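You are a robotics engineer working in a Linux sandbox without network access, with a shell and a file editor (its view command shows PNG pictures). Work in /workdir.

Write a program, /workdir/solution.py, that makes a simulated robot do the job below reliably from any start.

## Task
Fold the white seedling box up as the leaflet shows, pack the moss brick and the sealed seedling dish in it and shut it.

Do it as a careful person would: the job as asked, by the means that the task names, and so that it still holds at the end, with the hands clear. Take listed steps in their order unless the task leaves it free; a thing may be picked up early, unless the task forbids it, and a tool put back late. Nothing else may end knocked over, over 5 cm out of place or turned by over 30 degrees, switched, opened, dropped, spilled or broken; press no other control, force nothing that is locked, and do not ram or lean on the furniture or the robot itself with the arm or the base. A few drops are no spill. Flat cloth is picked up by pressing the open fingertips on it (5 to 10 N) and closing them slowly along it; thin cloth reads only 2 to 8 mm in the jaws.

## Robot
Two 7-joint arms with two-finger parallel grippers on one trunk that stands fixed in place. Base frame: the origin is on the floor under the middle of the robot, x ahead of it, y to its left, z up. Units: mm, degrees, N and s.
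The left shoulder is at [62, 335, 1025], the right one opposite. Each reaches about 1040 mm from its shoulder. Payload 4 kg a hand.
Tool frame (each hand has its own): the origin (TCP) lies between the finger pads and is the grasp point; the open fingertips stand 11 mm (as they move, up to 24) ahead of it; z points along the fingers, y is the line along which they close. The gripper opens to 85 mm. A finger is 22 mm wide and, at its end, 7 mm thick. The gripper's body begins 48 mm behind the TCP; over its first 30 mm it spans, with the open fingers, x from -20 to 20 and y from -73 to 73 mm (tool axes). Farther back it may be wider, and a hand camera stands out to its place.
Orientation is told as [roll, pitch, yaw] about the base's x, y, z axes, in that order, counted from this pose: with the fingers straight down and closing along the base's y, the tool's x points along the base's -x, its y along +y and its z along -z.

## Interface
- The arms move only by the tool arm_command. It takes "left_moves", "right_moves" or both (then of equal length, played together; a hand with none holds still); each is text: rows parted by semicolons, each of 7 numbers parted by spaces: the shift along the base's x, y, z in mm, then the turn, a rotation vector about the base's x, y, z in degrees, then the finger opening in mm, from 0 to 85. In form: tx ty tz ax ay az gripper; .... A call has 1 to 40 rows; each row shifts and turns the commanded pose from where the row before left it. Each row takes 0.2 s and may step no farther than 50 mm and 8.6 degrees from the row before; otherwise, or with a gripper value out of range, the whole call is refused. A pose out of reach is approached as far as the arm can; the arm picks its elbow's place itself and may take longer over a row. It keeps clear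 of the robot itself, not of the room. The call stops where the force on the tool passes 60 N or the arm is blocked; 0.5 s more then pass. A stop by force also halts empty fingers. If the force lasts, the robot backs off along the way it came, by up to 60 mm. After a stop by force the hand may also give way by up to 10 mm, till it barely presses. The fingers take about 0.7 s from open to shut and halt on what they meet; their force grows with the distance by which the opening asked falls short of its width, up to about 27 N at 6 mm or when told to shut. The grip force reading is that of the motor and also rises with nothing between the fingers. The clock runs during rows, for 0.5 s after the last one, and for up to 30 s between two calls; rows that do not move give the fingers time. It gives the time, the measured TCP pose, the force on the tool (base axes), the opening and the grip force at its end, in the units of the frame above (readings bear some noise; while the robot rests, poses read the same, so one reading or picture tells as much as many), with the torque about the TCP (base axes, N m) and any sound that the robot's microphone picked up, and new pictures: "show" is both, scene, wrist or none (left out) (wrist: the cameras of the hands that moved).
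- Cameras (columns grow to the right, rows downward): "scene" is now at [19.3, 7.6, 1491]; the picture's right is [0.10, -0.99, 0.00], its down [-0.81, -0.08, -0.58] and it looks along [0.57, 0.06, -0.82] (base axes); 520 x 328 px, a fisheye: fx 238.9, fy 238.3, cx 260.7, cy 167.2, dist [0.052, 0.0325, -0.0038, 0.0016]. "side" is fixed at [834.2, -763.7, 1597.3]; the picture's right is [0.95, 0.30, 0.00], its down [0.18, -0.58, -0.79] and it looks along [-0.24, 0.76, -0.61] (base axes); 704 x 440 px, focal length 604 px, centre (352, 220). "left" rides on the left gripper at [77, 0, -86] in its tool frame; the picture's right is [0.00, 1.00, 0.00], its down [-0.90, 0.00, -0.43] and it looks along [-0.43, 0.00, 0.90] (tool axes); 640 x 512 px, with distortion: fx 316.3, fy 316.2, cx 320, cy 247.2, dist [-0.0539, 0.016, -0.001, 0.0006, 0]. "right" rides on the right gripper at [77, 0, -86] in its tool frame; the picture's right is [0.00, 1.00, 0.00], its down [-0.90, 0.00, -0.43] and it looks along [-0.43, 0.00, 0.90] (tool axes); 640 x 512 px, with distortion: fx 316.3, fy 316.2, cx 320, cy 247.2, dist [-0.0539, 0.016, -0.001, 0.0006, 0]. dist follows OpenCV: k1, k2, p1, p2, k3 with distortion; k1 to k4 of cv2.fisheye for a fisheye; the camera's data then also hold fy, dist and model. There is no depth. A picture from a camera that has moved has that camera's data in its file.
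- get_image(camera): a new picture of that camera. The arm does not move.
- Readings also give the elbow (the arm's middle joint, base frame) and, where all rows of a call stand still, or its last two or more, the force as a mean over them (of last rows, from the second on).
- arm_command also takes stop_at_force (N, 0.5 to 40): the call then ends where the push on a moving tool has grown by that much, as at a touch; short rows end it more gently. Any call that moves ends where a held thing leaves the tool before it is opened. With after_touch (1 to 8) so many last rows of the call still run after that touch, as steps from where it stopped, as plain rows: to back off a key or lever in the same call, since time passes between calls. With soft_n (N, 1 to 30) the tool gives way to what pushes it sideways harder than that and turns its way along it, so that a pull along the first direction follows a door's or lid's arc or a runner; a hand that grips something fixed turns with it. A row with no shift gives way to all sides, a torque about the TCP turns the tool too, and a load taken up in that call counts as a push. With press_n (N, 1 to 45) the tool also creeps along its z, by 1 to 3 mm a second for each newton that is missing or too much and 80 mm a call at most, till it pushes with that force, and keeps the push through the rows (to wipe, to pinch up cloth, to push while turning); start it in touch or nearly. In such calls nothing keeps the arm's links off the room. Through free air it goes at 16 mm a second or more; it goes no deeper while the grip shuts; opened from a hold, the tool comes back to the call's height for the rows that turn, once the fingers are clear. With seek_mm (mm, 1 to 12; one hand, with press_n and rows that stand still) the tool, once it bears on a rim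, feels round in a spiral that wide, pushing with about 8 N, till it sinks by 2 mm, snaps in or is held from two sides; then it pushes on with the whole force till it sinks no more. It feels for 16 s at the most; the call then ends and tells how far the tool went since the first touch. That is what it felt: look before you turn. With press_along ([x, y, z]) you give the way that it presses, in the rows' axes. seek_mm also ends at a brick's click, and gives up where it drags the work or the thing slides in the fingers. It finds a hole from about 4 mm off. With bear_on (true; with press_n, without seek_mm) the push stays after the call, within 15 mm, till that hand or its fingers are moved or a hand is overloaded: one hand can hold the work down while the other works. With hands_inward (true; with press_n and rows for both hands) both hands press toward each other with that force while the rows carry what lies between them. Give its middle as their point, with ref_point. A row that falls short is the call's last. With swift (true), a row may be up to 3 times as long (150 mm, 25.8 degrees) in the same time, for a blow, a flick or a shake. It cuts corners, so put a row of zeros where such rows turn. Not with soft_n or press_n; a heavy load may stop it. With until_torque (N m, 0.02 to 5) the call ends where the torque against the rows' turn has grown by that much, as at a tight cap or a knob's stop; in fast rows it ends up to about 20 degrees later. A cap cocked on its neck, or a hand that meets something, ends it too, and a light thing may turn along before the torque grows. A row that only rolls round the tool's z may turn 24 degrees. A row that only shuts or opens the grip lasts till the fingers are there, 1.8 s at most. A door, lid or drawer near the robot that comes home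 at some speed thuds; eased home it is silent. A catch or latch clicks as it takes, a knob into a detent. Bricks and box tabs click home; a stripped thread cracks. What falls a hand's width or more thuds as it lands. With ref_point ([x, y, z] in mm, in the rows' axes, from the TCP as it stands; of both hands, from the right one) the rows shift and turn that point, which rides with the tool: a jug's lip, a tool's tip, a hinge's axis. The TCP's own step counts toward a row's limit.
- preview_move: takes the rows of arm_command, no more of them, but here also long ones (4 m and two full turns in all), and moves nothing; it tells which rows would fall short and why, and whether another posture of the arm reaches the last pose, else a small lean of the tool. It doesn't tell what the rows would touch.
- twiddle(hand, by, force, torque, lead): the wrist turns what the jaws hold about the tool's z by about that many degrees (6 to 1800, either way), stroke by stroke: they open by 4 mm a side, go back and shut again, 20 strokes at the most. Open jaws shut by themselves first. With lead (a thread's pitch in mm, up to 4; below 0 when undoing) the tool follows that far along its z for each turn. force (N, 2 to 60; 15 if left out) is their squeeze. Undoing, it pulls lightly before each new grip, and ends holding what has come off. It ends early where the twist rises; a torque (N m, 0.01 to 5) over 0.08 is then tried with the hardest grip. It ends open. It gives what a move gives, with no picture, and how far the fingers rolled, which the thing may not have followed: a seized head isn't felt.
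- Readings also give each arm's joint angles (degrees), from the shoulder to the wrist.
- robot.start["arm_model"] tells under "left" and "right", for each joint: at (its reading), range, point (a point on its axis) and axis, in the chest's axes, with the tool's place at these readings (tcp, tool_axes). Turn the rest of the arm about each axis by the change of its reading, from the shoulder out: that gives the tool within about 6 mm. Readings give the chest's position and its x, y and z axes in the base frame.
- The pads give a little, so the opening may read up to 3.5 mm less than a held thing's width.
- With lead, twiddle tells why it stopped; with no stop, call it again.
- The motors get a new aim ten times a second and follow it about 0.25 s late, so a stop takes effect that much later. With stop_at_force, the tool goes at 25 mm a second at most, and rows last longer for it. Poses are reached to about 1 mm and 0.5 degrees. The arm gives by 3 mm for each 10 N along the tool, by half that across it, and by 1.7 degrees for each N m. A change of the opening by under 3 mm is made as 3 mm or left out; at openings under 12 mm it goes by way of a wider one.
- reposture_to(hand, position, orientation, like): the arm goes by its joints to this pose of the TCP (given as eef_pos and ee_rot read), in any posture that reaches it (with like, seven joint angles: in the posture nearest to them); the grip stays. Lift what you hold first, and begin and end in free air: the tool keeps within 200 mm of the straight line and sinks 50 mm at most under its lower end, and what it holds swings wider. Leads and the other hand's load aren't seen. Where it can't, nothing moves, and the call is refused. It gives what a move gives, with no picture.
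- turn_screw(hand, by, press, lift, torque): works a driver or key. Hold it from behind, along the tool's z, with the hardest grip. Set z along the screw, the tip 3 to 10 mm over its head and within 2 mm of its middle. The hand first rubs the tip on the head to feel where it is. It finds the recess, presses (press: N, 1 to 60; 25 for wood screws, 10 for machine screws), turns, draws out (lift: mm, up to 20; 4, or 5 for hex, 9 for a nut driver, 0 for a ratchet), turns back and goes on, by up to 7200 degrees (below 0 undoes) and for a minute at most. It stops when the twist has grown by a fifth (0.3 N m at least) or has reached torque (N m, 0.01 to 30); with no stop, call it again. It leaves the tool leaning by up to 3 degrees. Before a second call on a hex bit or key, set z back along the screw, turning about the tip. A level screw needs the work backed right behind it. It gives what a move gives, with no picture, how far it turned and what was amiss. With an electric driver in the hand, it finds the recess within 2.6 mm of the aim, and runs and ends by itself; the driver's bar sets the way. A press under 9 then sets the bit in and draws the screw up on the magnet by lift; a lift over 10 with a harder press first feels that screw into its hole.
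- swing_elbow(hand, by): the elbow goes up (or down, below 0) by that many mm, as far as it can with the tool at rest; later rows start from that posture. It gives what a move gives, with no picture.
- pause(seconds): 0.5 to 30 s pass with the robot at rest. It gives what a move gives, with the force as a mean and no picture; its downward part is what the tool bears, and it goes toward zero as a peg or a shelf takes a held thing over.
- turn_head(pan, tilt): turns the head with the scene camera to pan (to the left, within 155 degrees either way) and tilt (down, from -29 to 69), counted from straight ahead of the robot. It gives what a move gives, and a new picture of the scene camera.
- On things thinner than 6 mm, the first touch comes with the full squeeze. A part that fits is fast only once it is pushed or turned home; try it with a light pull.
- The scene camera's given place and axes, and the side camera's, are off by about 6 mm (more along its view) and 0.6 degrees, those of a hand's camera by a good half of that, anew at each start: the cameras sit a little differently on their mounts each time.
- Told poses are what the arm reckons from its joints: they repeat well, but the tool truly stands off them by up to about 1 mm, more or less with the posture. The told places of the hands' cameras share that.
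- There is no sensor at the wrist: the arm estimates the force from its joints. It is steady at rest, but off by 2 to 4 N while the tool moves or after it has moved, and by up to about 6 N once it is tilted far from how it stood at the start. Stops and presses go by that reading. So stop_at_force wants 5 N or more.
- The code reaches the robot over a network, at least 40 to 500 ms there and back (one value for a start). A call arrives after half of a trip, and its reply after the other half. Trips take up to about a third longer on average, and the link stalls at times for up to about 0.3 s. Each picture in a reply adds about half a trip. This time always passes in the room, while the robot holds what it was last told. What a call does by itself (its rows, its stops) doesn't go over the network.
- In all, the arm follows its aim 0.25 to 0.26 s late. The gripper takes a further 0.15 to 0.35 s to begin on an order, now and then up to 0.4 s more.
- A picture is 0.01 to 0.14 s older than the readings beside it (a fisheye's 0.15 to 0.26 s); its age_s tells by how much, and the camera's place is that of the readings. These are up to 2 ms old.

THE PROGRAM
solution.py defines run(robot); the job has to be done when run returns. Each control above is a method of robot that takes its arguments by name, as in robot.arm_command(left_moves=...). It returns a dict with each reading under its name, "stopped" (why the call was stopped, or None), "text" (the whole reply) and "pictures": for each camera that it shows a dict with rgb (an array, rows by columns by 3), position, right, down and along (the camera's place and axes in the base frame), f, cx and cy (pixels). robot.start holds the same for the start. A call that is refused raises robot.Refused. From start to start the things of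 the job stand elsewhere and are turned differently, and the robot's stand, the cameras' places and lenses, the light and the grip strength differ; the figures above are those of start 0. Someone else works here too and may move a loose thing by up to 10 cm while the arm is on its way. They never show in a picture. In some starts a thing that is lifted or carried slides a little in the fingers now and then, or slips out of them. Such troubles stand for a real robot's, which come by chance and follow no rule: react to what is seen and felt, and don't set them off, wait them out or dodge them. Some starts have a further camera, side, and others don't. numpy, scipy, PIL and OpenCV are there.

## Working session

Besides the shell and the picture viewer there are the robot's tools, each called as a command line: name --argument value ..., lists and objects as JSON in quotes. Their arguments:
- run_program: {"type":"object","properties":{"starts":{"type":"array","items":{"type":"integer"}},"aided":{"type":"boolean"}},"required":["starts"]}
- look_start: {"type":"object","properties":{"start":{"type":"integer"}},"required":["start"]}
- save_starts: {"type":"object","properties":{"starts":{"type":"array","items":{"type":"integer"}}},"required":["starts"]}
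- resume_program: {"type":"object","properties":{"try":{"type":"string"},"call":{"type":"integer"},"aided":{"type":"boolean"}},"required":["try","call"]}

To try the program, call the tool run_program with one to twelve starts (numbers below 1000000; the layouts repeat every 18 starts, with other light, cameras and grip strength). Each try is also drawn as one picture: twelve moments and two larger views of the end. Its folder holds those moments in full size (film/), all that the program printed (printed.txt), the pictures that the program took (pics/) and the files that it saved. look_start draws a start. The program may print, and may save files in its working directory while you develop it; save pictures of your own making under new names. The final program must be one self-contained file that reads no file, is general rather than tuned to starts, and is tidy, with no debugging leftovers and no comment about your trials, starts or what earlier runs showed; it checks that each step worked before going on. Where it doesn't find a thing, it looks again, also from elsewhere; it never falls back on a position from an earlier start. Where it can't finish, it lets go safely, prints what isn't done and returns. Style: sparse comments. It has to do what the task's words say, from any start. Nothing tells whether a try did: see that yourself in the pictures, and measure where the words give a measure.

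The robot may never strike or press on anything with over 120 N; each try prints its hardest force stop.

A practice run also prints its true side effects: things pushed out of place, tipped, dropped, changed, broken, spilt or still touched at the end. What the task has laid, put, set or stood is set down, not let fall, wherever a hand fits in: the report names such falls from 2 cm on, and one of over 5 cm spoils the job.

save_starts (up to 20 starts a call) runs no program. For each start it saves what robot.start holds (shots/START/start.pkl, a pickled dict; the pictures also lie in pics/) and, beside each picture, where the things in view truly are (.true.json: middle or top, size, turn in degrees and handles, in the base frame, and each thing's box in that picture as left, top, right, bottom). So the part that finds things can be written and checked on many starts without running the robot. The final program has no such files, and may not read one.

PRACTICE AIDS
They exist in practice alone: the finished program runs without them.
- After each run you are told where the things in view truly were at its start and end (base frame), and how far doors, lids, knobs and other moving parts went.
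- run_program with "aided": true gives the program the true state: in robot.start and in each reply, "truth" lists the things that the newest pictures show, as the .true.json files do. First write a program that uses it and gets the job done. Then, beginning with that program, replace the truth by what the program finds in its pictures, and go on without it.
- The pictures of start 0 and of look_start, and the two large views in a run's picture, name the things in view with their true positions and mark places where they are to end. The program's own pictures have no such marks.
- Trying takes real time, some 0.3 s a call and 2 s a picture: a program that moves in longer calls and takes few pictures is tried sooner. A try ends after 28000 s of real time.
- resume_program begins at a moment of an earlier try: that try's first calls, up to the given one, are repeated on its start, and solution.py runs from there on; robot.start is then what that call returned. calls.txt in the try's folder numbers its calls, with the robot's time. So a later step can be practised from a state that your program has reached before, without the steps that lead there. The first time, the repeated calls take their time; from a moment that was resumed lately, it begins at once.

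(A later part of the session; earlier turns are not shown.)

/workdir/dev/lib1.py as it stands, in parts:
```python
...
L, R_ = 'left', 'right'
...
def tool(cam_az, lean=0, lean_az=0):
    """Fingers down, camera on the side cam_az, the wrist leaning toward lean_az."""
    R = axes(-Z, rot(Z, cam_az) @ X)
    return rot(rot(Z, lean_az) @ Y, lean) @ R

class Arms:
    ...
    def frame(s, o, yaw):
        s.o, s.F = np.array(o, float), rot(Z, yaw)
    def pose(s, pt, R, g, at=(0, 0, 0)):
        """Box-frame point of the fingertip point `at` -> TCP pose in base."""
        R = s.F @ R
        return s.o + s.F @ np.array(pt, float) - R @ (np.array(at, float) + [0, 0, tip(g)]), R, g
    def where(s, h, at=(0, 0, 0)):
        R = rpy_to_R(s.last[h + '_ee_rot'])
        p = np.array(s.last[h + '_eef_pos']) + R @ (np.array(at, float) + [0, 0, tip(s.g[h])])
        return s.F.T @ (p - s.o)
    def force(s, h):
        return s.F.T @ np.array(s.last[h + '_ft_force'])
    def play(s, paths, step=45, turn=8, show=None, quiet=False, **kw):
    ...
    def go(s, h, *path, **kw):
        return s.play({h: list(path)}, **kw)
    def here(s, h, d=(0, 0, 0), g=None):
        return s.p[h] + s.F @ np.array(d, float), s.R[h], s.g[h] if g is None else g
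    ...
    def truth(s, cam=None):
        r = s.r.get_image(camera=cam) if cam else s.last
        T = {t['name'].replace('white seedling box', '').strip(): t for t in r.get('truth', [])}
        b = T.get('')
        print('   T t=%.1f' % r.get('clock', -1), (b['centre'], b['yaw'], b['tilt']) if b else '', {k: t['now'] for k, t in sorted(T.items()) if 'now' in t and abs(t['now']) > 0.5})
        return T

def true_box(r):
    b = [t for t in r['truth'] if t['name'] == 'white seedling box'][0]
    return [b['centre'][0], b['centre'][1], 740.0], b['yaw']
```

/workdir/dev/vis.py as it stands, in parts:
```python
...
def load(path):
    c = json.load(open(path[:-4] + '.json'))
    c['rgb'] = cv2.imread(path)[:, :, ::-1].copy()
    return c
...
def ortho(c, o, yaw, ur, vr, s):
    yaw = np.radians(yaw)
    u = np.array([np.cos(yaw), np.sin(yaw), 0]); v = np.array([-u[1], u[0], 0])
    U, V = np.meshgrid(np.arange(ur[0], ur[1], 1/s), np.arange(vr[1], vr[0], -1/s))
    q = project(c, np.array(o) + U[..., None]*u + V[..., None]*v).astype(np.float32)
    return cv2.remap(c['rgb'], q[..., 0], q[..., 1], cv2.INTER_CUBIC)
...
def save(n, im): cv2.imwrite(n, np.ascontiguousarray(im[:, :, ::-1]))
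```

run_program --starts '[13]' --aided true

```text
start 13: the program ran to its end; ended at 39 s after 39 calls; force stops 0; side effects: seedling box is still touched; picture: runs/008_start13/film.png
truly, at the start (base frame, mm): white seedling box middle [478.0, 129.0, 741.0], turned -78.0 degrees; moss brick middle [712.0, -54.0, 748.0], turned 27.0 degrees; white seedling box inside top [479.0, 129.0, 743.0], turned -78.0 degrees; sealed seedling dish middle [546.0, -74.0, 748.0], turned 115.0 degrees; white seedling box right side middle [500.0, 24.0, 741.0], turned to 0.0 degrees (shut 90.0, open 0.0); red vent plug middle [728.0, -170.0, 750.0], turned 135.0 degrees; white seedling box right front ear middle [413.0, 6.0, 741.0], turned to -0.0 degrees (shut 90.0, open 0.0); white seedling box left side middle [456.0, 234.0, 741.0], turned to 0.0 degrees (shut 90.0, open 0.0); white seedling box right back ear middle [584.0, 42.0, 741.0], turned to 0.0 degrees (shut 90.0, open 0.0); white seedling box left back ear middle [541.0, 251.0, 741.0], turned to 0.0 degrees (shut 90.0, open 0.0); white seedling box left front ear middle [369.0, 216.0, 741.0], turned to -0.0 degrees (shut 90.0, open 0.0); white seedling box back wall middle [563.0, 147.0, 741.0], turned to -0.0 degrees (shut 90.0, open 0.0); red vent plug middle [774.0, -216.0, 750.0], turned 135.0 degrees; white seedling box left lid wing middle [626.0, 259.0, 741.0], turned to 0.0 degrees (shut 90.0, open 0.0); white seedling box front wall middle [392.0, 111.0, 741.0], turned to -0.0 degrees (shut 90.0, open 0.0); white seedling box right lid wing middle [666.0, 69.0, 741.0], turned to 0.0 degrees (shut 90.0, open 0.0)
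truly, at the end (base frame, mm): white seedling box middle [478.0, 129.0, 741.0], turned -78.0 degrees; moss brick middle [712.0, -54.0, 748.0], turned 27.0 degrees; white seedling box inside top [480.0, 129.0, 743.0], turned -78.0 degrees; sealed seedling dish middle [546.0, -74.0, 748.0], turned 115.0 degrees; white seedling box right side middle [500.0, 24.0, 741.0], turned to 0.0 degrees (shut 90.0, open 0.0); white seedling box left side middle [456.0, 234.0, 742.0], turned to 0.1 degrees (shut 90.0, open 0.0); white seedling box right back ear middle [585.0, 42.0, 742.0], turned to 0.0 degrees (shut 90.0, open 0.0); white seedling box front wall middle [393.0, 111.0, 741.0], turned to 0.0 degrees (shut 90.0, open 0.0); white seedling box right front ear middle [413.0, 6.0, 742.0], turned to 0.0 degrees (shut 90.0, open 0.0); white seedling box back wall middle [563.0, 147.0, 741.0], turned to 0.0 degrees (shut 90.0, open 0.0); white seedling box left back ear middle [541.0, 251.0, 742.0], turned to 0.1 degrees (shut 90.0, open 0.0); white seedling box left front ear middle [369.0, 216.0, 742.0], turned to 0.0 degrees (shut 90.0, open 0.0); white seedling box wall top middle [369.0, 106.0, 742.0], turned to -0.0 degrees (shut 90.0, open 0.0); white seedling box inner wall middle [346.0, 102.0, 742.0], turned to -0.0 degrees (shut 90.0, open 0.0); white seedling box lid middle [644.0, 164.0, 742.0], turned to -0.0 degrees (shut 90.0, open 0.0); white seedling box right lid wing middle [666.0, 69.0, 742.0], turned to -0.0 degrees (shut 90.0, open 0.0)
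truly, parts that move: white seedling box right side turns from 90 (shut) to 0 (open) degrees: 0 at the start, 0 to 2.9 on the way, 0 at the end; white seedling box right front ear turns from 90 (shut) to 0 (open) degrees: -0 at the start, -0 to -0 on the way, 0 at the end; white seedling box left side turns from 90 (shut) to 0 (open) degrees: 0 at the start, 0 to 0.1 on the way, 0.1 at the end; white seedling box right back ear turns from 90 (shut) to 0 (open) degrees: 0 at the start, 0 to 0 on the way, 0 at the end; white seedling box left back ear turns from 90 (shut) to 0 (open) degrees: 0 at the start, 0 to 0.1 on the way, 0.1 at the end; white seedling box left front ear turns from 90 (shut) to 0 (open) degrees: -0 at the start, -0 to -0 on the way, 0 at the end; white seedling box back wall turns from 90 (shut) to 0 (open) degrees: -0 at the start, -0 to -0 on the way, 0 at the end; white seedling box left lid wing turns from 90 (shut) to 0 (open) degrees: 0 at the start, 0 to 0 on the way, 0 at the end
13.4 tip [133.4   0.2   0.1] err [0.4 0.2 0.6] F [ 2.6 -0.3  0.6] g 0.0  
right t 14.2 tip [132.2   0.1   1. ] err [0.2 0.1 1.5] F [2.2 0.1 1.7] g 0.0  
right t 15.0 tip [131.9  -0.3   3.6] err [ 0.2 -0.3  0.5] F [3.  0.9 0.1] g 0.0  
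right t 15.8 tip [131.5   0.    8.8] err [0.5 0.  0.7] F [ 2.7 -0.4 -0.5] g 0.0  
right t 16.6 tip [128.6   0.4  17.8] err [0.5 0.4 0.9] F [ 1.1 -0.4  0.3] g 0.0  
   T t=-1.0 ([478.0, 129.0, 741.0], -78.0, 0) {}
right t 17.5 tip [139.9   0.3  17.4] err [-0.1  0.3  0.5] F [ 1.5 -1.3  1.3] g 0.0  
   T t=-1.0 ([478.0, 129.0, 741.0], -78.0, 0) {}
x
right t 21.1 tip [142.6   0.2  -0.1] err [0.6 0.3 0.4] F [ 1.4 -0.3  1.6] g 0.0  
right t 21.9 tip [140.6   0.2   0.1] err [0.5 0.3 0.6] F [2.  0.8 1. ] g 0.0  
right t 22.6 tip [139.6   0.5   0.2] err [0.6 0.5 0.7] F [ 1.3 -0.4  1.3] g 0.0  
right t 23.4 tip [138.8   0.4   0.3] err [0.7 0.5 0.8] F [ 1.7 -1.4  1.9] g 0.0  
right t 24.2 tip [138.3   0.5   0.5] err [1.2 0.6 1. ] F [ 2.7 -0.5  1.5] g 0.0  
right t 25.1 tip [138.3   0.4   0.4] err [2.1 0.5 0.9] F [ 4.9 -0.8  1.6] g 0.0  
right t 25.8 tip [138.    0.3   2.4] err [ 1.9  0.4 -0.7] F [ 4.5  0.1 -0.4] g 0.0  
right t 26.6 tip [134.4   0.7   9.1] err [-0.8  0.7  1. ] F [ 2.1  0.4 -0.4] g 0.0  
right t 27.6 tip [132.3  -0.1  18.2] err [ 0.1 -0.1  1.3] F [ 1.7  0.3 -0.3] g 0.0  
   T t=-1.0 ([478.0, 129.0, 741.0], -78.0, 0) {'right side': 0.8}
right t 28.5 tip [144.3   0.3  17.6] err [0.1 0.3 0.7] F [ 1.9 -0.9  2.1] g 0.0  
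   T t=-1.0 ([478.0, 129.0, 741.0], -78.0, 0) {'right side': 0.8}
inner
right t 32.0 tip [110.4  -0.1   3.8] err [-0.6 -0.2  1.4] F [0.7 0.5 2.3] g 40.0  
right t 32.8 tip [108.1   0.    4.1] err [-0.9 -0.   1.7] F [ 1.9 -0.5  1.8] g 40.0  
right t 33.6 tip [107.1   0.3   4.1] err [-0.9  0.3  1.7] F [ 2.3 -1.   0.7] g 40.0  
right t 34.4 tip [106.3   0.2   4.3] err [-0.7  0.1  1.9] F [ 2.3 -0.5  0.8] g 40.0  
right t 35.1 tip [106.    0.2   4.4] err [-0.1  0.1  2. ] F [ 3.6 -0.9  2.8] g 40.4  
right t 36.0 tip [105.8   0.2   4.5] err [0.7 0.1 2.1] F [ 3.9 -0.9  3.1] g 40.4  
right t 36.8 tip [103.3  -0.2   7.6] err [-1.5 -0.3  1.7] F [ 0.6 -0.5 -0.2] g 40.0  
right t 37.6 tip [103.7  -0.2  12.1] err [-0.4 -0.2  1.2] F [ 1.7 -0.3 -0.5] g 40.0  
right t 38.4 tip [100.4   0.3  21.4] err [-0.7  0.3  1.7] F [ 3.8 -0.4  0.1] g 40.0  
   T t=-1.0 ([478.0, 129.0, 741.0], -78.0, 0) {}
right t 39.3 tip [111.9  -0.9  20.9] err [-1.2 -0.9  1.2] F [ 0.9 -1.   1.6] g 40.0  
   T t=-1.0 ([478.0, 129.0, 741.0], -78.0, 0) {}
```

```bash
cd /workdir; head -14 runs/008_start13/printed.txt | cut -c1-120; python3 - <<'E'
import sys; sys.path.insert(0,'dev')
from vis import *
import glob
fs=sorted(glob.glob('runs/008_start13/pics/*_right.png'))[1:]
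save('pics/m.png',np.hstack([cv2.resize(load(f)['rgb'][200:420,200:440],None,fx=2.4,fy=2.4,interpolation=cv2.INTER_CUBIC) for f in fs]))
E
```

```text
left t 6.8 tip [-30.8  -0.6   8.4] err [-0.3 -0.6  7.9] F [ 1.  -0.1  2.8] g 60.4 stopped in row 1 (left hand): the forc
left t 8.5 tip [-30.7  -0.6   8.1] err [ 0.   0.  -0.4] F [-1.1 -2.1 18.2] g 60.4  
outer
right t 10.2 tip [138.7   0.3   0.1] err [0.8 0.3 0.6] F [ 1.5 -0.2  1.3] g 0.0  
right t 11.0 tip [136.4   0.3   0.1] err [0.5 0.3 0.6] F [ 1.  -0.3  1.2] g 0.0  
right t 11.8 tip [135.2   0.5  -0. ] err [0.3 0.5 0.5] F [ 1.5 -0.3  0.4] g 0.0  
right t 12.6 tip [133.9   0.2   0.1] err [-0.   0.2  0.6] F [ 2.2 -0.6  0.6] g 0.0  
right t 13.4 tip [133.4   0.2   0.1] err [0.4 0.2 0.6] F [ 2.6 -0.3  0.6] g 0.0  
right t 14.2 tip [132.2   0.1   1. ] err [0.2 0.1 1.5] F [2.2 0.1 1.7] g 0.0  
right t 15.0 tip [131.9  -0.3   3.6] err [ 0.2 -0.3  0.5] F [3.  0.9 0.1] g 0.0  
right t 15.8 tip [131.5   0.    8.8] err [0.5 0.  0.7] F [ 2.7 -0.4 -0.5] g 0.0  
right t 16.6 tip [128.6   0.4  17.8] err [0.5 0.4 0.9] F [ 1.1 -0.4  0.3] g 0.0  
   T t=-1.0 ([478.0, 129.0, 741.0], -78.0, 0) {}
right t 17.5 tip [139.9   0.3  17.4] err [-0.1  0.3  0.5] F [ 1.5 -1.3  1.3] g 0.0  
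```

View /workdir/pics/m.png

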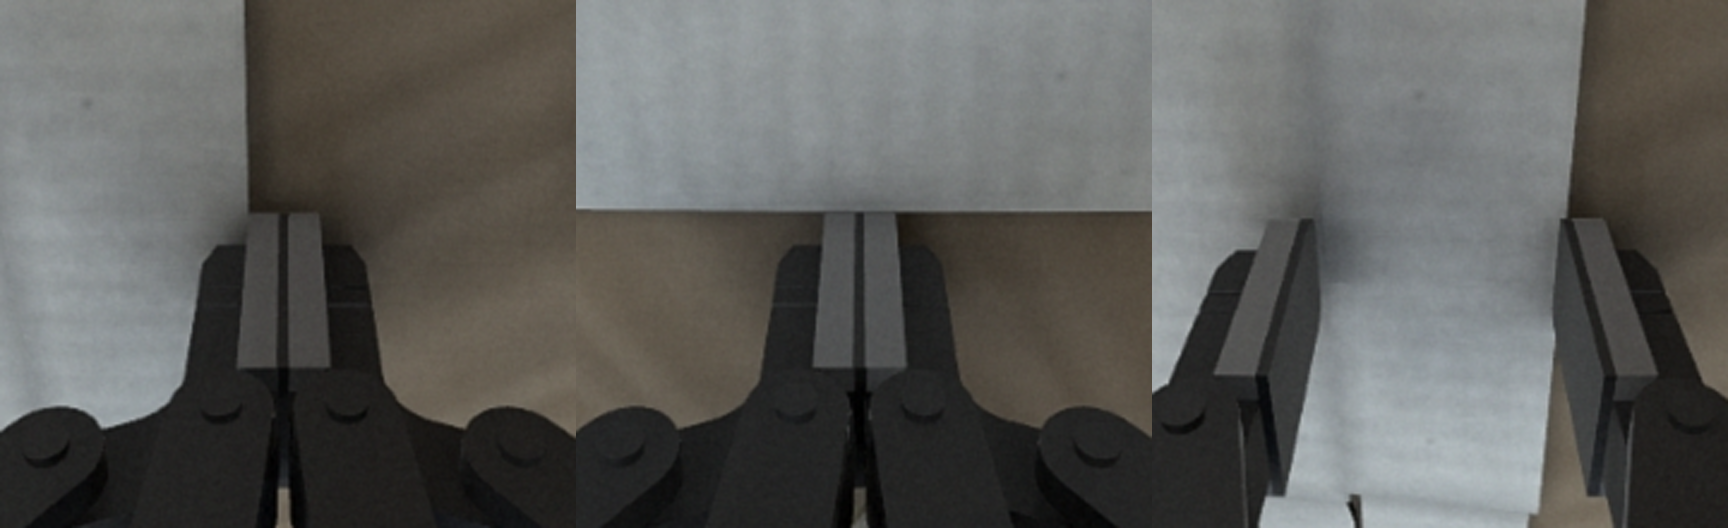

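```bash
cd /workdir; cat dev/lib1.py > solution.py; cat >> solution.py <<'E'

def run(robot):
    A = Arms(robot)
    A.frame(*true_box(robot.start))
    RL = tool(0, 35, 180)
    RR = tool(90)
    A.play({L: [A.pose([-50, 0, 200], tool(300), 60), A.pose([-50, 0, 15], RL, 60, (-11, 0, 0))],
            R_: [A.pose([150, 0, 200], tool(180), 0), A.pose([150, 0, 100], RR, 0), A.pose([145, 0, 12], RR, 0)]}, quiet=True)
    A.go(L, A.here(L, [0, 0, -20]), stop_at_force=6)
    A.go(L, A.here(L), A.here(L), A.here(L), press_n=22, press_along=[0, 0, -1], bear_on=True)
    for name, RR, g, at in [('inner', tool(90, 2.8, 0), 80, (0, 40, 0)), ('x', tool(180, 0, 0), 0, (11, 0, 0))]:
        print(name, RR[:, 1])
        A.go(R_, A.pose([135, 0, 30], RR, g, at), A.pose([131, 0, 6], RR, g, at), A.pose([131, 0, -0.7], RR, g, at), quiet=True)
        for u in [127, 125, 123.5]:
            A.go(R_, A.pose([u, 0, -0.7], RR, g, at), quiet=True)
            print(A.where(R_, at), A.force(R_), A.last['right_grip_width'], A.last['right_ee_rot'])
        for th in [3, 6, 10, 15, 25]:
            t = np.radians(th)
            A.go(R_, A.pose([123.5 + 41 * (np.cos(t) - 1), 0, -0.5 + 41 * np.sin(t)], RR, g, at), quiet=True)
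            print(A.where(R_, at), A.force(R_), A.last['right_grip_width'], end='')
            T = A.truth('side')
        A.go(R_, A.here(R_, [12, 0, 0]), quiet=True)
        T = A.truth('side')
        if T['right side']['now'] > 2: break
E
```

```text
(no output)
```

run_program --starts '[13]' --aided true

```text
start 13: the program ran to its end; ended at 30 s after 35 calls; force stops 0; side effects: seedling box is still touched; picture: runs/009_start13/film.png
truly, at the start (base frame, mm): white seedling box middle [478.0, 129.0, 741.0], turned -78.0 degrees; moss brick middle [712.0, -54.0, 748.0], turned 27.0 degrees; white seedling box inside top [479.0, 129.0, 743.0], turned -78.0 degrees; sealed seedling dish middle [546.0, -74.0, 748.0], turned 115.0 degrees; white seedling box right side middle [500.0, 24.0, 741.0], turned to 0.0 degrees (shut 90.0, open 0.0); red vent plug middle [728.0, -170.0, 750.0], turned 135.0 degrees; white seedling box right front ear middle [413.0, 6.0, 741.0], turned to -0.0 degrees (shut 90.0, open 0.0); white seedling box left side middle [456.0, 234.0, 741.0], turned to 0.0 degrees (shut 90.0, open 0.0); white seedling box right back ear middle [584.0, 42.0, 741.0], turned to 0.0 degrees (shut 90.0, open 0.0); white seedling box left back ear middle [541.0, 251.0, 741.0], turned to 0.0 degrees (shut 90.0, open 0.0); white seedling box left front ear middle [369.0, 216.0, 741.0], turned to -0.0 degrees (shut 90.0, open 0.0); white seedling box back wall middle [563.0, 147.0, 741.0], turned to -0.0 degrees (shut 90.0, open 0.0); red vent plug middle [774.0, -216.0, 750.0], turned 135.0 degrees; white seedling box left lid wing middle [626.0, 259.0, 741.0], turned to 0.0 degrees (shut 90.0, open 0.0); white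 seedling box front wall middle [392.0, 111.0, 741.0], turned to -0.0 degrees (shut 90.0, open 0.0); white seedling box right lid wing middle [666.0, 69.0, 741.0], turned to 0.0 degrees (shut 90.0, open 0.0)
truly, at the end (base frame, mm): white seedling box middle [478.0, 129.0, 741.0], turned -78.0 degrees; moss brick middle [712.0, -54.0, 748.0], turned 27.0 degrees; white seedling box inside top [479.0, 129.0, 743.0], turned -78.0 degrees; sealed seedling dish middle [546.0, -74.0, 748.0], turned 115.0 degrees; white seedling box right side middle [500.0, 24.0, 741.0], turned to 0.0 degrees (shut 90.0, open 0.0); white seedling box left side middle [456.0, 234.0, 741.0], turned to 0.1 degrees (shut 90.0, open 0.0); white seedling box right back ear middle [584.0, 42.0, 742.0], turned to 0.1 degrees (shut 90.0, open 0.0); white seedling box right front ear middle [412.0, 6.0, 742.0], turned to 0.1 degrees (shut 90.0, open 0.0); white seedling box back wall middle [563.0, 147.0, 741.0], turned to 0.1 degrees (shut 90.0, open 0.0); white seedling box left back ear middle [541.0, 251.0, 742.0], turned to 0.1 degrees (shut 90.0, open 0.0); white seedling box front wall middle [392.0, 111.0, 742.0], turned to 0.0 degrees (shut 90.0, open 0.0); white seedling box left front ear middle [369.0, 216.0, 742.0], turned to 0.0 degrees (shut 90.0, open 0.0); white seedling box wall top middle [369.0, 106.0, 742.0], turned to -0.0 degrees (shut 90.0, open 0.0); white seedling box inner wall middle [346.0, 102.0, 742.0], turned to -0.0 degrees (shut 90.0, open 0.0); white seedling box lid middle [643.0, 163.0, 742.0], turned to -0.0 degrees (shut 90.0, open 0.0); white seedling box left lid wing middle [626.0, 259.0, 742.0], turned to 0.0 degrees (shut 90.0, open 0.0)
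truly, parts that move: white seedling box right side turns from 90 (shut) to 0 (open) degrees: 0 at the start, 0 to 9.4 on the way, 0 at the end; white seedling box right front ear turns from 90 (shut) to 0 (open) degrees: -0 at the start, -0 to 0.1 on the way, 0.1 at the end; white seedling box left side turns from 90 (shut) to 0 (open) degrees: 0 at the start, 0 to 0.1 on the way, 0.1 at the end; white seedling box right back ear turns from 90 (shut) to 0 (open) degrees: 0 at the start, 0 to 0.1 on the way, 0.1 at the end; white seedling box left back ear turns from 90 (shut) to 0 (open) degrees: 0 at the start, 0 to 0.1 on the way, 0.1 at the end; white seedling box left front ear turns from 90 (shut) to 0 (open) degrees: -0 at the start, -0 to -0 on the way, 0 at the end; white seedling box back wall turns from 90 (shut) to 0 (open) degrees: -0 at the start, -0 to 0.1 on the way, 0.1 at the end; white seedling box left lid wing turns from 90 (shut) to 0 (open) degrees: 0 at the start, 0 to 0 on the way, 0 at the end
left t 6.8 tip [-42.2   0.7   9.3] err [-1.2  0.8  8. ] F [1.3 0.1 2.3] g 60.4 stopped in row 1 (left hand): the force on the tool changed by as much 
left t 8.5 tip [-41.9   0.3   8.4] err [ 0.3 -0.5 -0.9] F [-0.9 -1.2 23.5] g 60.8  
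inner [ 1. -0. -0.]
[126.6  -0.1  -0. ] [ 2.9 -0.8  1.8] 80.4 [-2.5, 0.0, -167.8]
[126.2  -0.1  -0.2] [ 5.4 -1.1  2.4] 81.2 [-2.5, 0.0, -167.9]
[126.2  -0.   -0.5] [ 6.7 -0.3  2.3] 81.6 [-2.4, 0.0, -168.0]
[126.   -0.3   1.1] [ 6.2 -0.4  0.7] 81.2   T t=-1.0 ([478.0, 129.0, 741.0], -78.0, 0) {'right side': 1.8}
[126.2  -0.2   2.8] [ 4.8 -0.1 -1.1] 81.2   T t=-1.0 ([478.0, 129.0, 741.0], -78.0, 0) {'right side': 4.5}
[126.1  -0.1   5. ] [ 6.2  0.3 -2.2] 81.2   T t=-1.0 ([478.0, 129.0, 741.0], -78.0, 0) {'right side': 7.0}
[121.3  -0.1  10.3] [ 2.  -1.2  0.1] 80.4   T t=-1.0 ([478.0, 129.0, 741.0], -78.0, 0) {}
[119.6  -0.4  17. ] [ 2.1 -0.8 -0.3] 80.4   T t=-1.0 ([478.0, 129.0, 741.0], -78.0, 0) {}
   T t=-1.0 ([478.0, 129.0, 741.0], -78.0, 0) {}
x [0. 1. 0.]
[127.1  -0.9   0.1] [ 4.3 -0.8  1.7] 0.0 [0.1, 0.0, -77.9]
[127.1  -0.7  -0.2] [ 6.6 -1.2  3.3] 0.0 [0.0, -0.1, -77.9]
[127.1  -0.7  -0.2] [ 9.  -1.6  2.9] 0.0 [-0.1, -0.4, -78.0]
[127.2  -1.1   0.8] [ 8.5 -1.6  0.1] 0.0   T t=-1.0 ([478.0, 129.0, 741.0], -78.0, 0) {'right side': 1.3}
[127.1  -0.6   2.2] [ 6.8 -0.2 -1.8] 0.0   T t=-1.0 ([478.0, 129.0, 741.0], -78.0, 0) {'right side': 3.6}
[126.8  -0.9   4.5] [ 6.7 -0.  -3.2] 0.0   T t=-1.0 ([478.0, 129.0, 741.0], -78.0, 0) {'right side': 6.7}
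[126.3  -1.    8.5] [ 6.7 -1.2 -1.5] 0.0   T t=-1.0 ([478.0, 129.0, 741.0], -78.0, 0) {'right side': 8.9}
[119.1  -0.5  17.8] [ 2.2 -1.4 -0.1] 0.0   T t=-1.0 ([478.0, 129.0, 741.0], -78.0, 0) {}
   T t=-1.0 ([478.0, 129.0, 741.0], -78.0, 0) {}
```

```bash
cd /workdir; cat dev/lib1.py > solution.py; cat >> solution.py <<'E'

def run(robot):
    A = Arms(robot)
    A.frame(*true_box(robot.start))
    RL = tool(0, 35, 180)
    RR = tool(90)
    A.play({L: [A.pose([-50, 0, 200], tool(300), 60), A.pose([-50, 0, 15], RL, 60, (-11, 0, 0))],
            R_: [A.pose([150, 0, 200], tool(180), 0), A.pose([150, 0, 100], RR, 0), A.pose([145, 0, 12], RR, 0)]}, quiet=True)
    A.go(L, A.here(L, [0, 0, -20]), stop_at_force=6, quiet=True)
    A.go(L, A.here(L), A.here(L), A.here(L), press_n=25, press_along=[0, 0, -1], bear_on=True)
    RR, g, at = tool(180, 0, 0), 0, (11, 0, 0)
    for d, dz in [(3.5, -1), (5.5, -2), (8, -2)]:
        A.go(R_, A.pose([135, 0, 30], RR, g, at), A.pose([131, 0, 6], RR, g, at), A.pose([130, 0, dz], RR, g, at), quiet=True)
        A.go(R_, A.pose([127.3 - d, 0, dz], RR, g, at), quiet=True)
        print(A.where(R_, at), A.force(R_), A.last['right_ee_rot'])
        path = []
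        for th in [12, 24, 36]:
            t = np.radians(th)
            path.append(A.pose([86.5 + (41 - d) * np.cos(t), 0, (41 - d) * np.sin(t)], RR, g, at))
        A.go(R_, *path, quiet=True)
        print(A.where(R_, at), A.force(R_), end='')
        T = A.truth('side')
        A.go(R_, A.here(R_, [25, 0, 0]), quiet=True)
        T = A.truth('side')
        if T['right side']['now'] > 2: break
    robot.pause(seconds=10)
    T = A.truth('side')
E
```

```text
(no output)
```

run_program --starts '[13]' --aided true

```text
start 13: the program ran to its end; ended at 35 s after 23 calls; force stops 0; side effects: seedling box is still touched; picture: runs/010_start13/film.png
truly, at the start (base frame, mm): white seedling box middle [478.0, 129.0, 741.0], turned -78.0 degrees; moss brick middle [712.0, -54.0, 748.0], turned 27.0 degrees; white seedling box inside top [479.0, 129.0, 743.0], turned -78.0 degrees; sealed seedling dish middle [546.0, -74.0, 748.0], turned 115.0 degrees; white seedling box right side middle [500.0, 24.0, 741.0], turned to 0.0 degrees (shut 90.0, open 0.0); red vent plug middle [728.0, -170.0, 750.0], turned 135.0 degrees; white seedling box right front ear middle [413.0, 6.0, 741.0], turned to -0.0 degrees (shut 90.0, open 0.0); white seedling box left side middle [456.0, 234.0, 741.0], turned to 0.0 degrees (shut 90.0, open 0.0); white seedling box right back ear middle [584.0, 42.0, 741.0], turned to 0.0 degrees (shut 90.0, open 0.0); white seedling box left back ear middle [541.0, 251.0, 741.0], turned to 0.0 degrees (shut 90.0, open 0.0); white seedling box left front ear middle [369.0, 216.0, 741.0], turned to -0.0 degrees (shut 90.0, open 0.0); white seedling box back wall middle [563.0, 147.0, 741.0], turned to -0.0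 degrees (shut 90.0, open 0.0); red vent plug middle [774.0, -216.0, 750.0], turned 135.0 degrees; white seedling box left lid wing middle [626.0, 259.0, 741.0], turned to 0.0 degrees (shut 90.0, open 0.0); white seedling box front wall middle [392.0, 111.0, 741.0], turned to -0.0 degrees (shut 90.0, open 0.0); white seedling box right lid wing middle [666.0, 69.0, 741.0], turned to 0.0 degrees (shut 90.0, open 0.0)
truly, at the end (base frame, mm): white seedling box middle [478.0, 129.0, 741.0], turned -78.0 degrees; moss brick middle [712.0, -54.0, 748.0], turned 27.0 degrees; white seedling box inside top [479.0, 129.0, 743.0], turned -78.0 degrees; sealed seedling dish middle [546.0, -74.0, 748.0], turned 115.0 degrees; white seedling box right side middle [499.0, 24.0, 744.0], turned to 6.8 degrees (shut 90.0, open 0.0); white seedling box left side middle [456.0, 234.0, 741.0], turned to 0.1 degrees (shut 90.0, open 0.0); white seedling box right back ear middle [584.0, 42.0, 744.0], turned to 0.1 degrees (shut 90.0, open 0.0); white seedling box back wall middle [563.0, 147.0, 741.0], turned to 0.1 degrees (shut 90.0, open 0.0); white seedling box front wall middle [392.0, 111.0, 742.0], turned to 0.0 degrees (shut 90.0, open 0.0); white seedling box left back ear middle [541.0, 251.0, 742.0], turned to 0.1 degrees (shut 90.0, open 0.0); white seedling box left front ear middle [369.0, 216.0, 742.0], turned to 0.0 degrees (shut 90.0, open 0.0); white seedling box right front ear middle [412.0, 6.0, 744.0], turned to 0.0 degrees (shut 90.0, open 0.0); white seedling box wall top middle [369.0, 106.0, 742.0], turned to -0.0 degrees (shut 90.0, open 0.0); white seedling box inner wall middle [346.0, 102.0, 742.0], turned to -0.0 degrees (shut 90.0, open 0.0); white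 seedling box lid middle [643.0, 163.0, 742.0], turned to -0.0 degrees (shut 90.0, open 0.0); white seedling box left lid wing middle [626.0, 259.0, 742.0], turned to -0.0 degrees (shut 90.0, open 0.0)
truly, parts that move: white seedling box right side turns from 90 (shut) to 0 (open) degrees: 0 at the start, 0 to 25.4 on the way, 6.8 at the end; white seedling box right front ear turns from 90 (shut) to 0 (open) degrees: -0 at the start, -0 to -0 on the way, 0 at the end; white seedling box left side turns from 90 (shut) to 0 (open) degrees: 0 at the start, 0 to 0.1 on the way, 0.1 at the end; white seedling box right back ear turns from 90 (shut) to 0 (open) degrees: 0 at the start, 0 to 0.1 on the way, 0.1 at the end; white seedling box left back ear turns from 90 (shut) to 0 (open) degrees: 0 at the start, 0 to 0.1 on the way, 0.1 at the end; white seedling box left front ear turns from 90 (shut) to 0 (open) degrees: -0 at the start, -0 to -0 on the way, 0 at the end; white seedling box back wall turns from 90 (shut) to 0 (open) degrees: -0 at the start, -0 to 0.1 on the way, 0.1 at the end; white seedling box left lid wing turns from 90 (shut) to 0 (open) degrees: 0 at the start, 0 to 0 on the way, -0 at the end
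left t 7.0 tip [-41.8   0.5   9.4] err [-0.8  0.5  8.1] F [1.1 0.7 2.8] g 60.4 stopped in row 1 (left hand): the force on the tool changed by as much 
left t 8.7 tip [-41.4   0.4   8.3] err [ 0.3 -0.1 -1.1] F [-0.9 -1.3 24.1] g 61.6  
[127.2   0.2  -0.6] [ 7.6 -0.9  4.2] [0.1, -0.3, -78.1]
[116.7   0.1  22.1] [ 2.2 -0.9 -0.7]   T t=-1.0 ([478.0, 129.0, 741.0], -78.0, 0) {}
   T t=-1.0 ([478.0, 129.0, 741.0], -78.0, 0) {}
[127.3   0.9  -0.4] [10.1 -1.8  6.6] [0.2, -0.4, -78.2]
[115.1   0.1  21.4] [ 1.2 -0.2 -0.6]   T t=-1.0 ([478.0, 129.0, 741.0], -78.0, 0) {}
   T t=-1.0 ([478.0, 129.0, 741.0], -78.0, 0) {}
[127.3   1.2  -0.4] [11.7 -0.6  5. ] [0.2, -0.6, -78.3]
[123.2   1.1  17.3] [13.7 -0.1 -0.3]   T t=-1.0 ([478.0, 129.0, 741.0], -78.0, 0) {'right side': 25.4}
   T t=-1.0 ([478.0, 129.0, 741.0], -78.0, 0) {'right side': 6.8}
   T t=-1.0 ([478.0, 129.0, 741.0], -78.0, 0) {'right side': 6.8}
```

```bash
cd /workdir; cat dev/lib1.py > solution.py; cat >> solution.py <<'E'

def run(robot):
    A = Arms(robot)
    A.frame(*true_box(robot.start))
    RL = tool(0, 40, 180)
    RR = tool(90)
    A.play({L: [A.pose([-60, 0, 200], tool(300), 60), A.pose([-60, 0, 15], RL, 60, (-11, 0, 0))],
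            R_: [A.pose([150, 0, 200], tool(180), 0), A.pose([150, 0, 100], RR, 0), A.pose([145, 0, 12], RR, 0)]}, quiet=True)
    A.go(L, A.here(L, [0, 0, -20]), stop_at_force=6, quiet=True)
    A.go(L, A.here(L), A.here(L), A.here(L), press_n=25, press_along=[0, 0, -1], bear_on=True)
    RR, g, at = tool(180, 0, 0), 0, (11, 0, 0)
    d, dz = 8, -2
    A.go(R_, A.pose([135, 0, 30], RR, g, at), A.pose([131, 0, 6], RR, g, at), A.pose([130, 0, dz], RR, g, at), quiet=True)
    A.go(R_, A.pose([127.3 - d, 0, dz], RR, g, at), quiet=True)
    path = []
    for th in [12, 24, 36, 48, 60]:
        t = np.radians(th)
        path.append(A.pose([86.5 + (41 - d) * np.cos(t), 0, (41 - d) * np.sin(t)], RR, g, at))
    A.go(R_, *path, quiet=True)
    print(A.where(R_, at), A.force(R_), end='')
    T = A.truth('side')
    A.go(R_, A.here(R_, [30, 0, 0]), quiet=True)
    T = A.truth('side')
    RR = tool(180, 30, 0)
    def on(th, r=30):
        t = np.radians(th)
        return A.pose([86.5 + r * np.cos(t) + 1.5 * np.sin(t), 0, 1.5 + r * np.sin(t) - 1.5 * np.cos(t)], RR, g, at)
    A.go(R_, A.pose([135, 0, 16], RR, g, at), quiet=True)
    lo = 30
    for top in [75, 90, 105, 120, 135, 150]:
        A.go(R_, *[on(t) for t in range(lo, top + 1, 15)], quiet=True)
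        print(A.where(R_, at), A.force(R_), end='')
        T = A.truth('side')
        lo = top - 60
        A.go(R_, *[on(t) for t in range(top, max(lo, 30) - 1, -15)], A.pose([135, 0, 30], RR, g, at), quiet=True)
        print(A.force(R_), end='')
        lo = max(lo, 30)
        T = A.truth('side')
    robot.pause(seconds=30)
    T = A.truth('side')
E
```

```text
(no output)
```

run_program --starts '[13]' --aided true

```text
start 13: the program ran to its end; ended at 72 s after 36 calls; force stops 0; side effects: seedling box is still touched; picture: runs/011_start13/film.png
truly, at the start (base frame, mm): white seedling box middle [478.0, 129.0, 741.0], turned -78.0 degrees; moss brick middle [712.0, -54.0, 748.0], turned 27.0 degrees; white seedling box inside top [479.0, 129.0, 743.0], turned -78.0 degrees; sealed seedling dish middle [546.0, -74.0, 748.0], turned 115.0 degrees; white seedling box right side middle [500.0, 24.0, 741.0], turned to 0.0 degrees (shut 90.0, open 0.0); red vent plug middle [728.0, -170.0, 750.0], turned 135.0 degrees; white seedling box right front ear middle [413.0, 6.0, 741.0], turned to -0.0 degrees (shut 90.0, open 0.0); white seedling box left side middle [456.0, 234.0, 741.0], turned to 0.0 degrees (shut 90.0, open 0.0); white seedling box right back ear middle [584.0, 42.0, 741.0], turned to 0.0 degrees (shut 90.0, open 0.0); white seedling box left back ear middle [541.0, 251.0, 741.0], turned to 0.0 degrees (shut 90.0, open 0.0); white seedling box left front ear middle [369.0, 216.0, 741.0], turned to -0.0 degrees (shut 90.0, open 0.0); white seedling box back wall middle [563.0, 147.0, 741.0], turned to -0.0 degrees (shut 90.0, open 0.0); red vent plug middle [774.0, -216.0, 750.0], turned 135.0 degrees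; white seedling box left lid wing middle [626.0, 259.0, 741.0], turned to 0.0 degrees (shut 90.0, open 0.0); white seedling box front wall middle [392.0, 111.0, 741.0], turned to -0.0 degrees (shut 90.0, open 0.0); white seedling box right lid wing middle [666.0, 69.0, 741.0], turned to 0.0 degrees (shut 90.0, open 0.0)
truly, at the end (base frame, mm): white seedling box middle [478.0, 131.0, 741.0], turned -78.0 degrees; moss brick middle [712.0, -54.0, 748.0], turned 27.0 degrees; white seedling box inside top [480.0, 131.0, 743.0], turned -78.0 degrees; sealed seedling dish middle [546.0, -74.0, 748.0], turned 115.0 degrees; white seedling box left side middle [456.0, 236.0, 742.0], turned to 0.2 degrees (shut 90.0, open 0.0); white seedling box right side middle [501.0, 28.0, 749.0], turned to 22.6 degrees (shut 90.0, open 0.0); white seedling box left back ear middle [540.0, 254.0, 742.0], turned to 0.2 degrees (shut 90.0, open 0.0); white seedling box left front ear middle [369.0, 217.0, 742.0], turned to 0.0 degrees (shut 90.0, open 0.0); white seedling box right front ear middle [414.0, 9.0, 749.0], turned to -0.0 degrees (shut 90.0, open 0.0); white seedling box front wall middle [393.0, 112.0, 742.0], turned to 0.0 degrees (shut 90.0, open 0.0); white seedling box right back ear middle [585.0, 47.0, 749.0], turned to 0.1 degrees (shut 90.0, open 0.0); white seedling box back wall middle [564.0, 150.0, 741.0], turned to 0.1 degrees (shut 90.0, open 0.0); white seedling box wall top middle [370.0, 107.0, 742.0], turned to -0.0 degrees (shut 90.0, open 0.0); white seedling box inner wall middle [347.0, 102.0, 742.0], turned to -0.0 degrees (shut 90.0, open 0.0); white seedling box left lid wing middle [626.0, 263.0, 742.0], turned to 0.0 degrees (shut 90.0, open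 0.0); white seedling box lid middle [644.0, 167.0, 742.0], turned to -0.1 degrees (shut 90.0, open 0.0)
truly, parts that move: white seedling box right side turns from 90 (shut) to 0 (open) degrees: 0 at the start, 0 to 65 on the way, 22.6 at the end; white seedling box right front ear turns from 90 (shut) to 0 (open) degrees: -0 at the start, -0 to -0 on the way, -0 at the end; white seedling box left side turns from 90 (shut) to 0 (open) degrees: 0 at the start, 0 to 0.2 on the way, 0.2 at the end; white seedling box right back ear turns from 90 (shut) to 0 (open) degrees: 0 at the start, 0 to 0.1 on the way, 0.1 at the end; white seedling box left back ear turns from 90 (shut) to 0 (open) degrees: 0 at the start, 0 to 0.2 on the way, 0.2 at the end; white seedling box left front ear turns from 90 (shut) to 0 (open) degrees: -0 at the start, -0 to -0 on the way, 0 at the end; white seedling box back wall turns from 90 (shut) to 0 (open) degrees: -0 at the start, -0 to 0.1 on the way, 0.1 at the end; white seedling box left lid wing turns from 90 (shut) to 0 (open) degrees: 0 at the start, 0 to 0 on the way, 0 at the end
left t 6.9 tip [-52.3  -0.7  10. ] err [-0.7 -0.7  8. ] F [1.5 0.6 3.2] g 60.4 stopped in row 1 (left hand): the force on the tool changed by as much 
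left t 8.6 tip [-51.7  -0.7   8.9] err [ 0.4  0.  -1.2] F [-0.9 -1.1 24.5] g 62.0  
[112.7   0.6  31.5] [14.7 -3.1  8.2]   T t=-1.0 ([478.0, 129.0, 741.0], -78.0, 0) {'right side': 50.9}
   T t=-1.0 ([478.0, 129.0, 741.0], -78.0, 0) {'right side': 21.3}
[102.3   3.3  37.3] [16.1 -4.1 14.6]   T t=-1.0 ([478.0, 131.0, 741.0], -78.0, 0) {'right side': 65.0}
[ 1.4 -1.   0.2]   T t=-1.0 ([478.0, 132.0, 741.0], -78.0, 0) {'right side': 22.8}
[88.1 -0.3 32. ] [3.  0.3 0.1]   T t=-1.0 ([478.0, 132.0, 741.0], -78.0, 0) {'right side': 22.6}
[ 1.5 -0.4 -0.4]   T t=-1.0 ([478.0, 132.0, 741.0], -78.0, 0) {'right side': 22.6}
[81.  -0.4 30.7] [ 3.4 -0.2  1.6]   T t=-1.0 ([478.0, 132.0, 741.0], -78.0, 0) {'right side': 22.6}
[1.1 0.3 0.3]   T t=-1.0 ([478.0, 132.0, 741.0], -78.0, 0) {'right side': 22.6}
[73.6  0.8 28.1] [3.  0.5 2. ]   T t=-1.0 ([478.0, 132.0, 741.0], -78.0, 0) {'right side': 22.5}
[ 0.7 -1.3 -0.2]   T t=-1.0 ([478.0, 132.0, 741.0], -78.0, 0) {'right side': 22.5}
[67.4  0.1 23.9] [ 2.2 -0.4  1.6]   T t=-1.0 ([478.0, 132.0, 741.0], -78.0, 0) {'right side': 22.6}
[ 1.3 -0.5 -0.5]   T t=-1.0 ([478.0, 132.0, 741.0], -78.0, 0) {'right side': 22.6}
[62.   0.3 17.7] [ 2.3 -0.4  0. ]   T t=-1.0 ([478.0, 132.0, 741.0], -78.0, 0) {'right side': 22.6}
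[ 0.8 -0.5  0.5]   T t=-1.0 ([478.0, 132.0, 741.0], -78.0, 0) {'right side': 22.6}
   T t=-1.0 ([478.0, 131.0, 741.0], -78.0, 0) {'right side': 22.6}
```

```bash
cd /workdir; cat dev/lib1.py > solution.py; cat >> solution.py <<'E'

def run(robot):
    A = Arms(robot)
    RR, g, at = tool(180, 0, 0), 0, (11, 0, 0)
    A.frame([478, 129, 740], -78)
    A.g[L] = 60
    def on(th):
        t = np.radians(th)
        if th <= 90:
            return A.pose([86.5 + (41 - 3 * np.cos(t)) * np.cos(t) + 1.5 * np.sin(t), 0, 41 * np.sin(t) - 11], RR, g, at)
        r = 29
        return A.pose([86.5 + r * np.cos(t) + 1.5 * np.sin(t), 0, 1.5 + r * np.sin(t) - 1.5 * np.cos(t)], RR, g, at)
    A.go(R_, A.pose([135, 0, 4], RR, g, at), quiet=True)
    for top in [50, 70, 90, 110, 130, 150]:
        A.go(R_, *[on(t) for t in range(20, top + 1, 10)], quiet=True)
        print(A.where(R_, at), A.force(R_), end='')
        T = A.truth('side')
        A.go(R_, *[on(t) for t in range(top, 19, -10)], A.pose([135, 0, 4], RR, g, at), quiet=True)
        print(A.force(R_), end='')
        T = A.truth('side')
    robot.pause(seconds=30)
    T = A.truth('side')
E
head -12 runs/011_start13/calls.txt
```

```text
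1 5.4 s arm_command
2 6.9 s arm_command
3 8.6 s arm_command
4 11.9 s arm_command
5 12.7 s arm_command
6 14.3 s arm_command
7 14.4 s get_image
8 15.2 s arm_command
9 15.3 s get_image
10 16.9 s arm_command
11 18.3 s arm_command
12 18.4 s get_image
```

resume_program --try "runs/011_start13" --call 9 --aided true

```text
start 13: the program ran to its end; ended at 79 s after 27 calls; force stops 0; side effects: seedling box is still touched; picture: runs/012_start13/film.png
truly, at the start (base frame, mm): white seedling box middle [478.0, 129.0, 741.0], turned -78.0 degrees; moss brick middle [712.0, -54.0, 748.0], turned 27.0 degrees; white seedling box inside top [479.0, 129.0, 743.0], turned -78.0 degrees; sealed seedling dish middle [546.0, -74.0, 748.0], turned 115.0 degrees; white seedling box right side middle [500.0, 24.0, 741.0], turned to 0.0 degrees (shut 90.0, open 0.0); red vent plug middle [728.0, -170.0, 750.0], turned 135.0 degrees; white seedling box right front ear middle [413.0, 6.0, 741.0], turned to -0.0 degrees (shut 90.0, open 0.0); white seedling box left side middle [456.0, 234.0, 741.0], turned to 0.0 degrees (shut 90.0, open 0.0); white seedling box right back ear middle [584.0, 42.0, 741.0], turned to 0.0 degrees (shut 90.0, open 0.0); white seedling box left back ear middle [541.0, 251.0, 741.0], turned to 0.0 degrees (shut 90.0, open 0.0); white seedling box left front ear middle [369.0, 216.0, 741.0], turned to -0.0 degrees (shut 90.0, open 0.0); white seedling box back wall middle [563.0, 147.0, 741.0], turned to -0.0 degrees (shut 90.0, open 0.0); red vent plug middle [774.0, -216.0, 750.0], turned 135.0 degrees; white seedling box left lid wing middle [626.0, 259.0, 741.0], turned to 0.0 degrees (shut 90.0, open 0.0); white seedling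 box front wall middle [392.0, 111.0, 741.0], turned to -0.0 degrees (shut 90.0, open 0.0); white seedling box right lid wing middle [666.0, 69.0, 741.0], turned to 0.0 degrees (shut 90.0, open 0.0)
truly, at the end (base frame, mm): white seedling box middle [478.0, 129.0, 741.0], turned -78.0 degrees; moss brick middle [712.0, -54.0, 748.0], turned 27.0 degrees; white seedling box inside top [480.0, 129.0, 743.0], turned -78.0 degrees; sealed seedling dish middle [546.0, -74.0, 748.0], turned 115.0 degrees; white seedling box left side middle [456.0, 234.0, 742.0], turned to 0.1 degrees (shut 90.0, open 0.0); white seedling box right side middle [497.0, 38.0, 761.0], turned to 71.3 degrees (shut 90.0, open 0.0); white seedling box left back ear middle [541.0, 251.0, 742.0], turned to 0.1 degrees (shut 90.0, open 0.0); white seedling box left front ear middle [369.0, 216.0, 742.0], turned to 0.0 degrees (shut 90.0, open 0.0); white seedling box right back ear middle [582.0, 55.0, 761.0], turned to -0.9 degrees (shut 90.0, open 0.0); white seedling box right front ear middle [410.0, 19.0, 761.0], turned to -0.9 degrees (shut 90.0, open 0.0); white seedling box front wall middle [392.0, 111.0, 742.0], turned to 0.0 degrees (shut 90.0, open 0.0); white seedling box back wall middle [563.0, 147.0, 741.0], turned to 0.1 degrees (shut 90.0, open 0.0); white seedling box wall top middle [369.0, 106.0, 742.0], turned to -0.0 degrees (shut 90.0, open 0.0); white seedling box inner wall middle [346.0, 102.0, 742.0], turned to -0.0 degrees (shut 90.0, open 0.0); white seedling box left lid wing middle [626.0, 259.0, 741.0], turned to 0.0 degrees (shut 90.0, open 0.0); white seedling box right lid wing middle [666.0, 69.0, 742.0], turned to -0.0 degrees (shut 90.0, open 0.0)
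truly, parts that move: white seedling box right side turns from 90 (shut) to 0 (open) degrees: 0 at the start, 0 to 137.4 on the way, 71.3 at the end; white seedling box right front ear turns from 90 (shut) to 0 (open) degrees: -0 at the start, -4.8 to -0 on the way, -0.9 at the end; white seedling box left side turns from 90 (shut) to 0 (open) degrees: 0 at the start, 0 to 0.1 on the way, 0.1 at the end; white seedling box right back ear turns from 90 (shut) to 0 (open) degrees: 0 at the start, -4.8 to 0.1 on the way, -0.9 at the end; white seedling box left back ear turns from 90 (shut) to 0 (open) degrees: 0 at the start, 0 to 0.1 on the way, 0.1 at the end; white seedling box left front ear turns from 90 (shut) to 0 (open) degrees: -0 at the start, -0 to -0 on the way, 0 at the end; white seedling box back wall turns from 90 (shut) to 0 (open) degrees: -0 at the start, -0 to 0.1 on the way, 0.1 at the end; white seedling box left lid wing turns from 90 (shut) to 0 (open) degrees: 0 at the start, 0 to 0 on the way, 0 at the end
[115.7   0.2  19.2] [ 6.6 -2.4 -0.9]   T t=-1.0 ([478.0, 129.0, 741.0], -78.0, 0) {'right side': 45.2}
[1.2 0.8 1.1]   T t=-1.0 ([478.0, 129.0, 741.0], -78.0, 0) {'right side': 21.9}
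[104.6   0.8  28.6] [ 6.1 -1.   0.1]   T t=-1.0 ([478.0, 129.0, 741.0], -78.0, 0) {'right side': 64.5}
[ 0.  -0.9  1.1]   T t=-1.0 ([478.0, 129.0, 741.0], -78.0, 0) {'right side': 30.6}
[89.5  1.3 31.4] [ 6.3 -1.8  1.9]   T t=-1.0 ([478.0, 129.0, 741.0], -78.0, 0) {'right side': 87.4}
[ 1.4 -0.5  0.4]   T t=-1.0 ([478.0, 129.0, 741.0], -78.0, 0) {'right side': 43.0}
[79.8  1.4 30.8] [ 6.6 -1.9  4.1]   T t=-1.0 ([478.0, 129.0, 741.0], -78.0, 0) {'right side': 104.7}
[1.  0.2 0.6]   T t=-1.0 ([478.0, 129.0, 741.0], -78.0, 0) {'right side': 52.4}
[70.4  1.  26.6] [ 6.3 -0.8  3.3]   T t=-1.0 ([478.0, 129.0, 741.0], -78.0, 0) {'right side': 124.0}
[1.  0.2 1.3]   T t=-1.0 ([478.0, 129.0, 741.0], -78.0, 0) {'right side': 63.2}
[65.2  1.  22.1] [ 7.7 -2.3 10. ]   T t=-1.0 ([478.0, 129.0, 741.0], -78.0, 0) {'right back ear': -4.8, 'right front ear': -4.8, 'right side': 137.4}
[ 1.  -1.2  0.7]   T t=-1.0 ([478.0, 129.0, 741.0], -78.0, 0) {'right back ear': -1.0, 'right front ear': -1.0, 'right side': 71.3}
   T t=-1.0 ([478.0, 129.0, 741.0], -78.0, 0) {'right back ear': -0.9, 'right front ear': -0.9, 'right side': 71.3}
```

```bash
cd /workdir; python3 - <<'E'
import sys; sys.path.insert(0,'dev')
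from vis import *
ims=[]
for s in range(18):
    c=load(f'shots/{s}/pics/000_scene.png')
    ur,vr=(-600,600),(100,1100)
    im=ortho(c,[0,0,740],-90,ur,vr,0.27).copy()
    for a in range(-600,601,200):
        for b in range(200,1101,200):
            cv2.circle(im,(int((a+600)*.27),int((1100-b)*.27)),2 if a else 3,(255,0,0),-1)
    cv2.putText(im,str(s),(5,20),0,0.7,(255,255,0),2)
    ims.append(im)
save('pics/m.png',np.vstack([np.hstack(ims[i*6:i*6+6]) for i in range(3)]))
E
```

```text
(no output)
```

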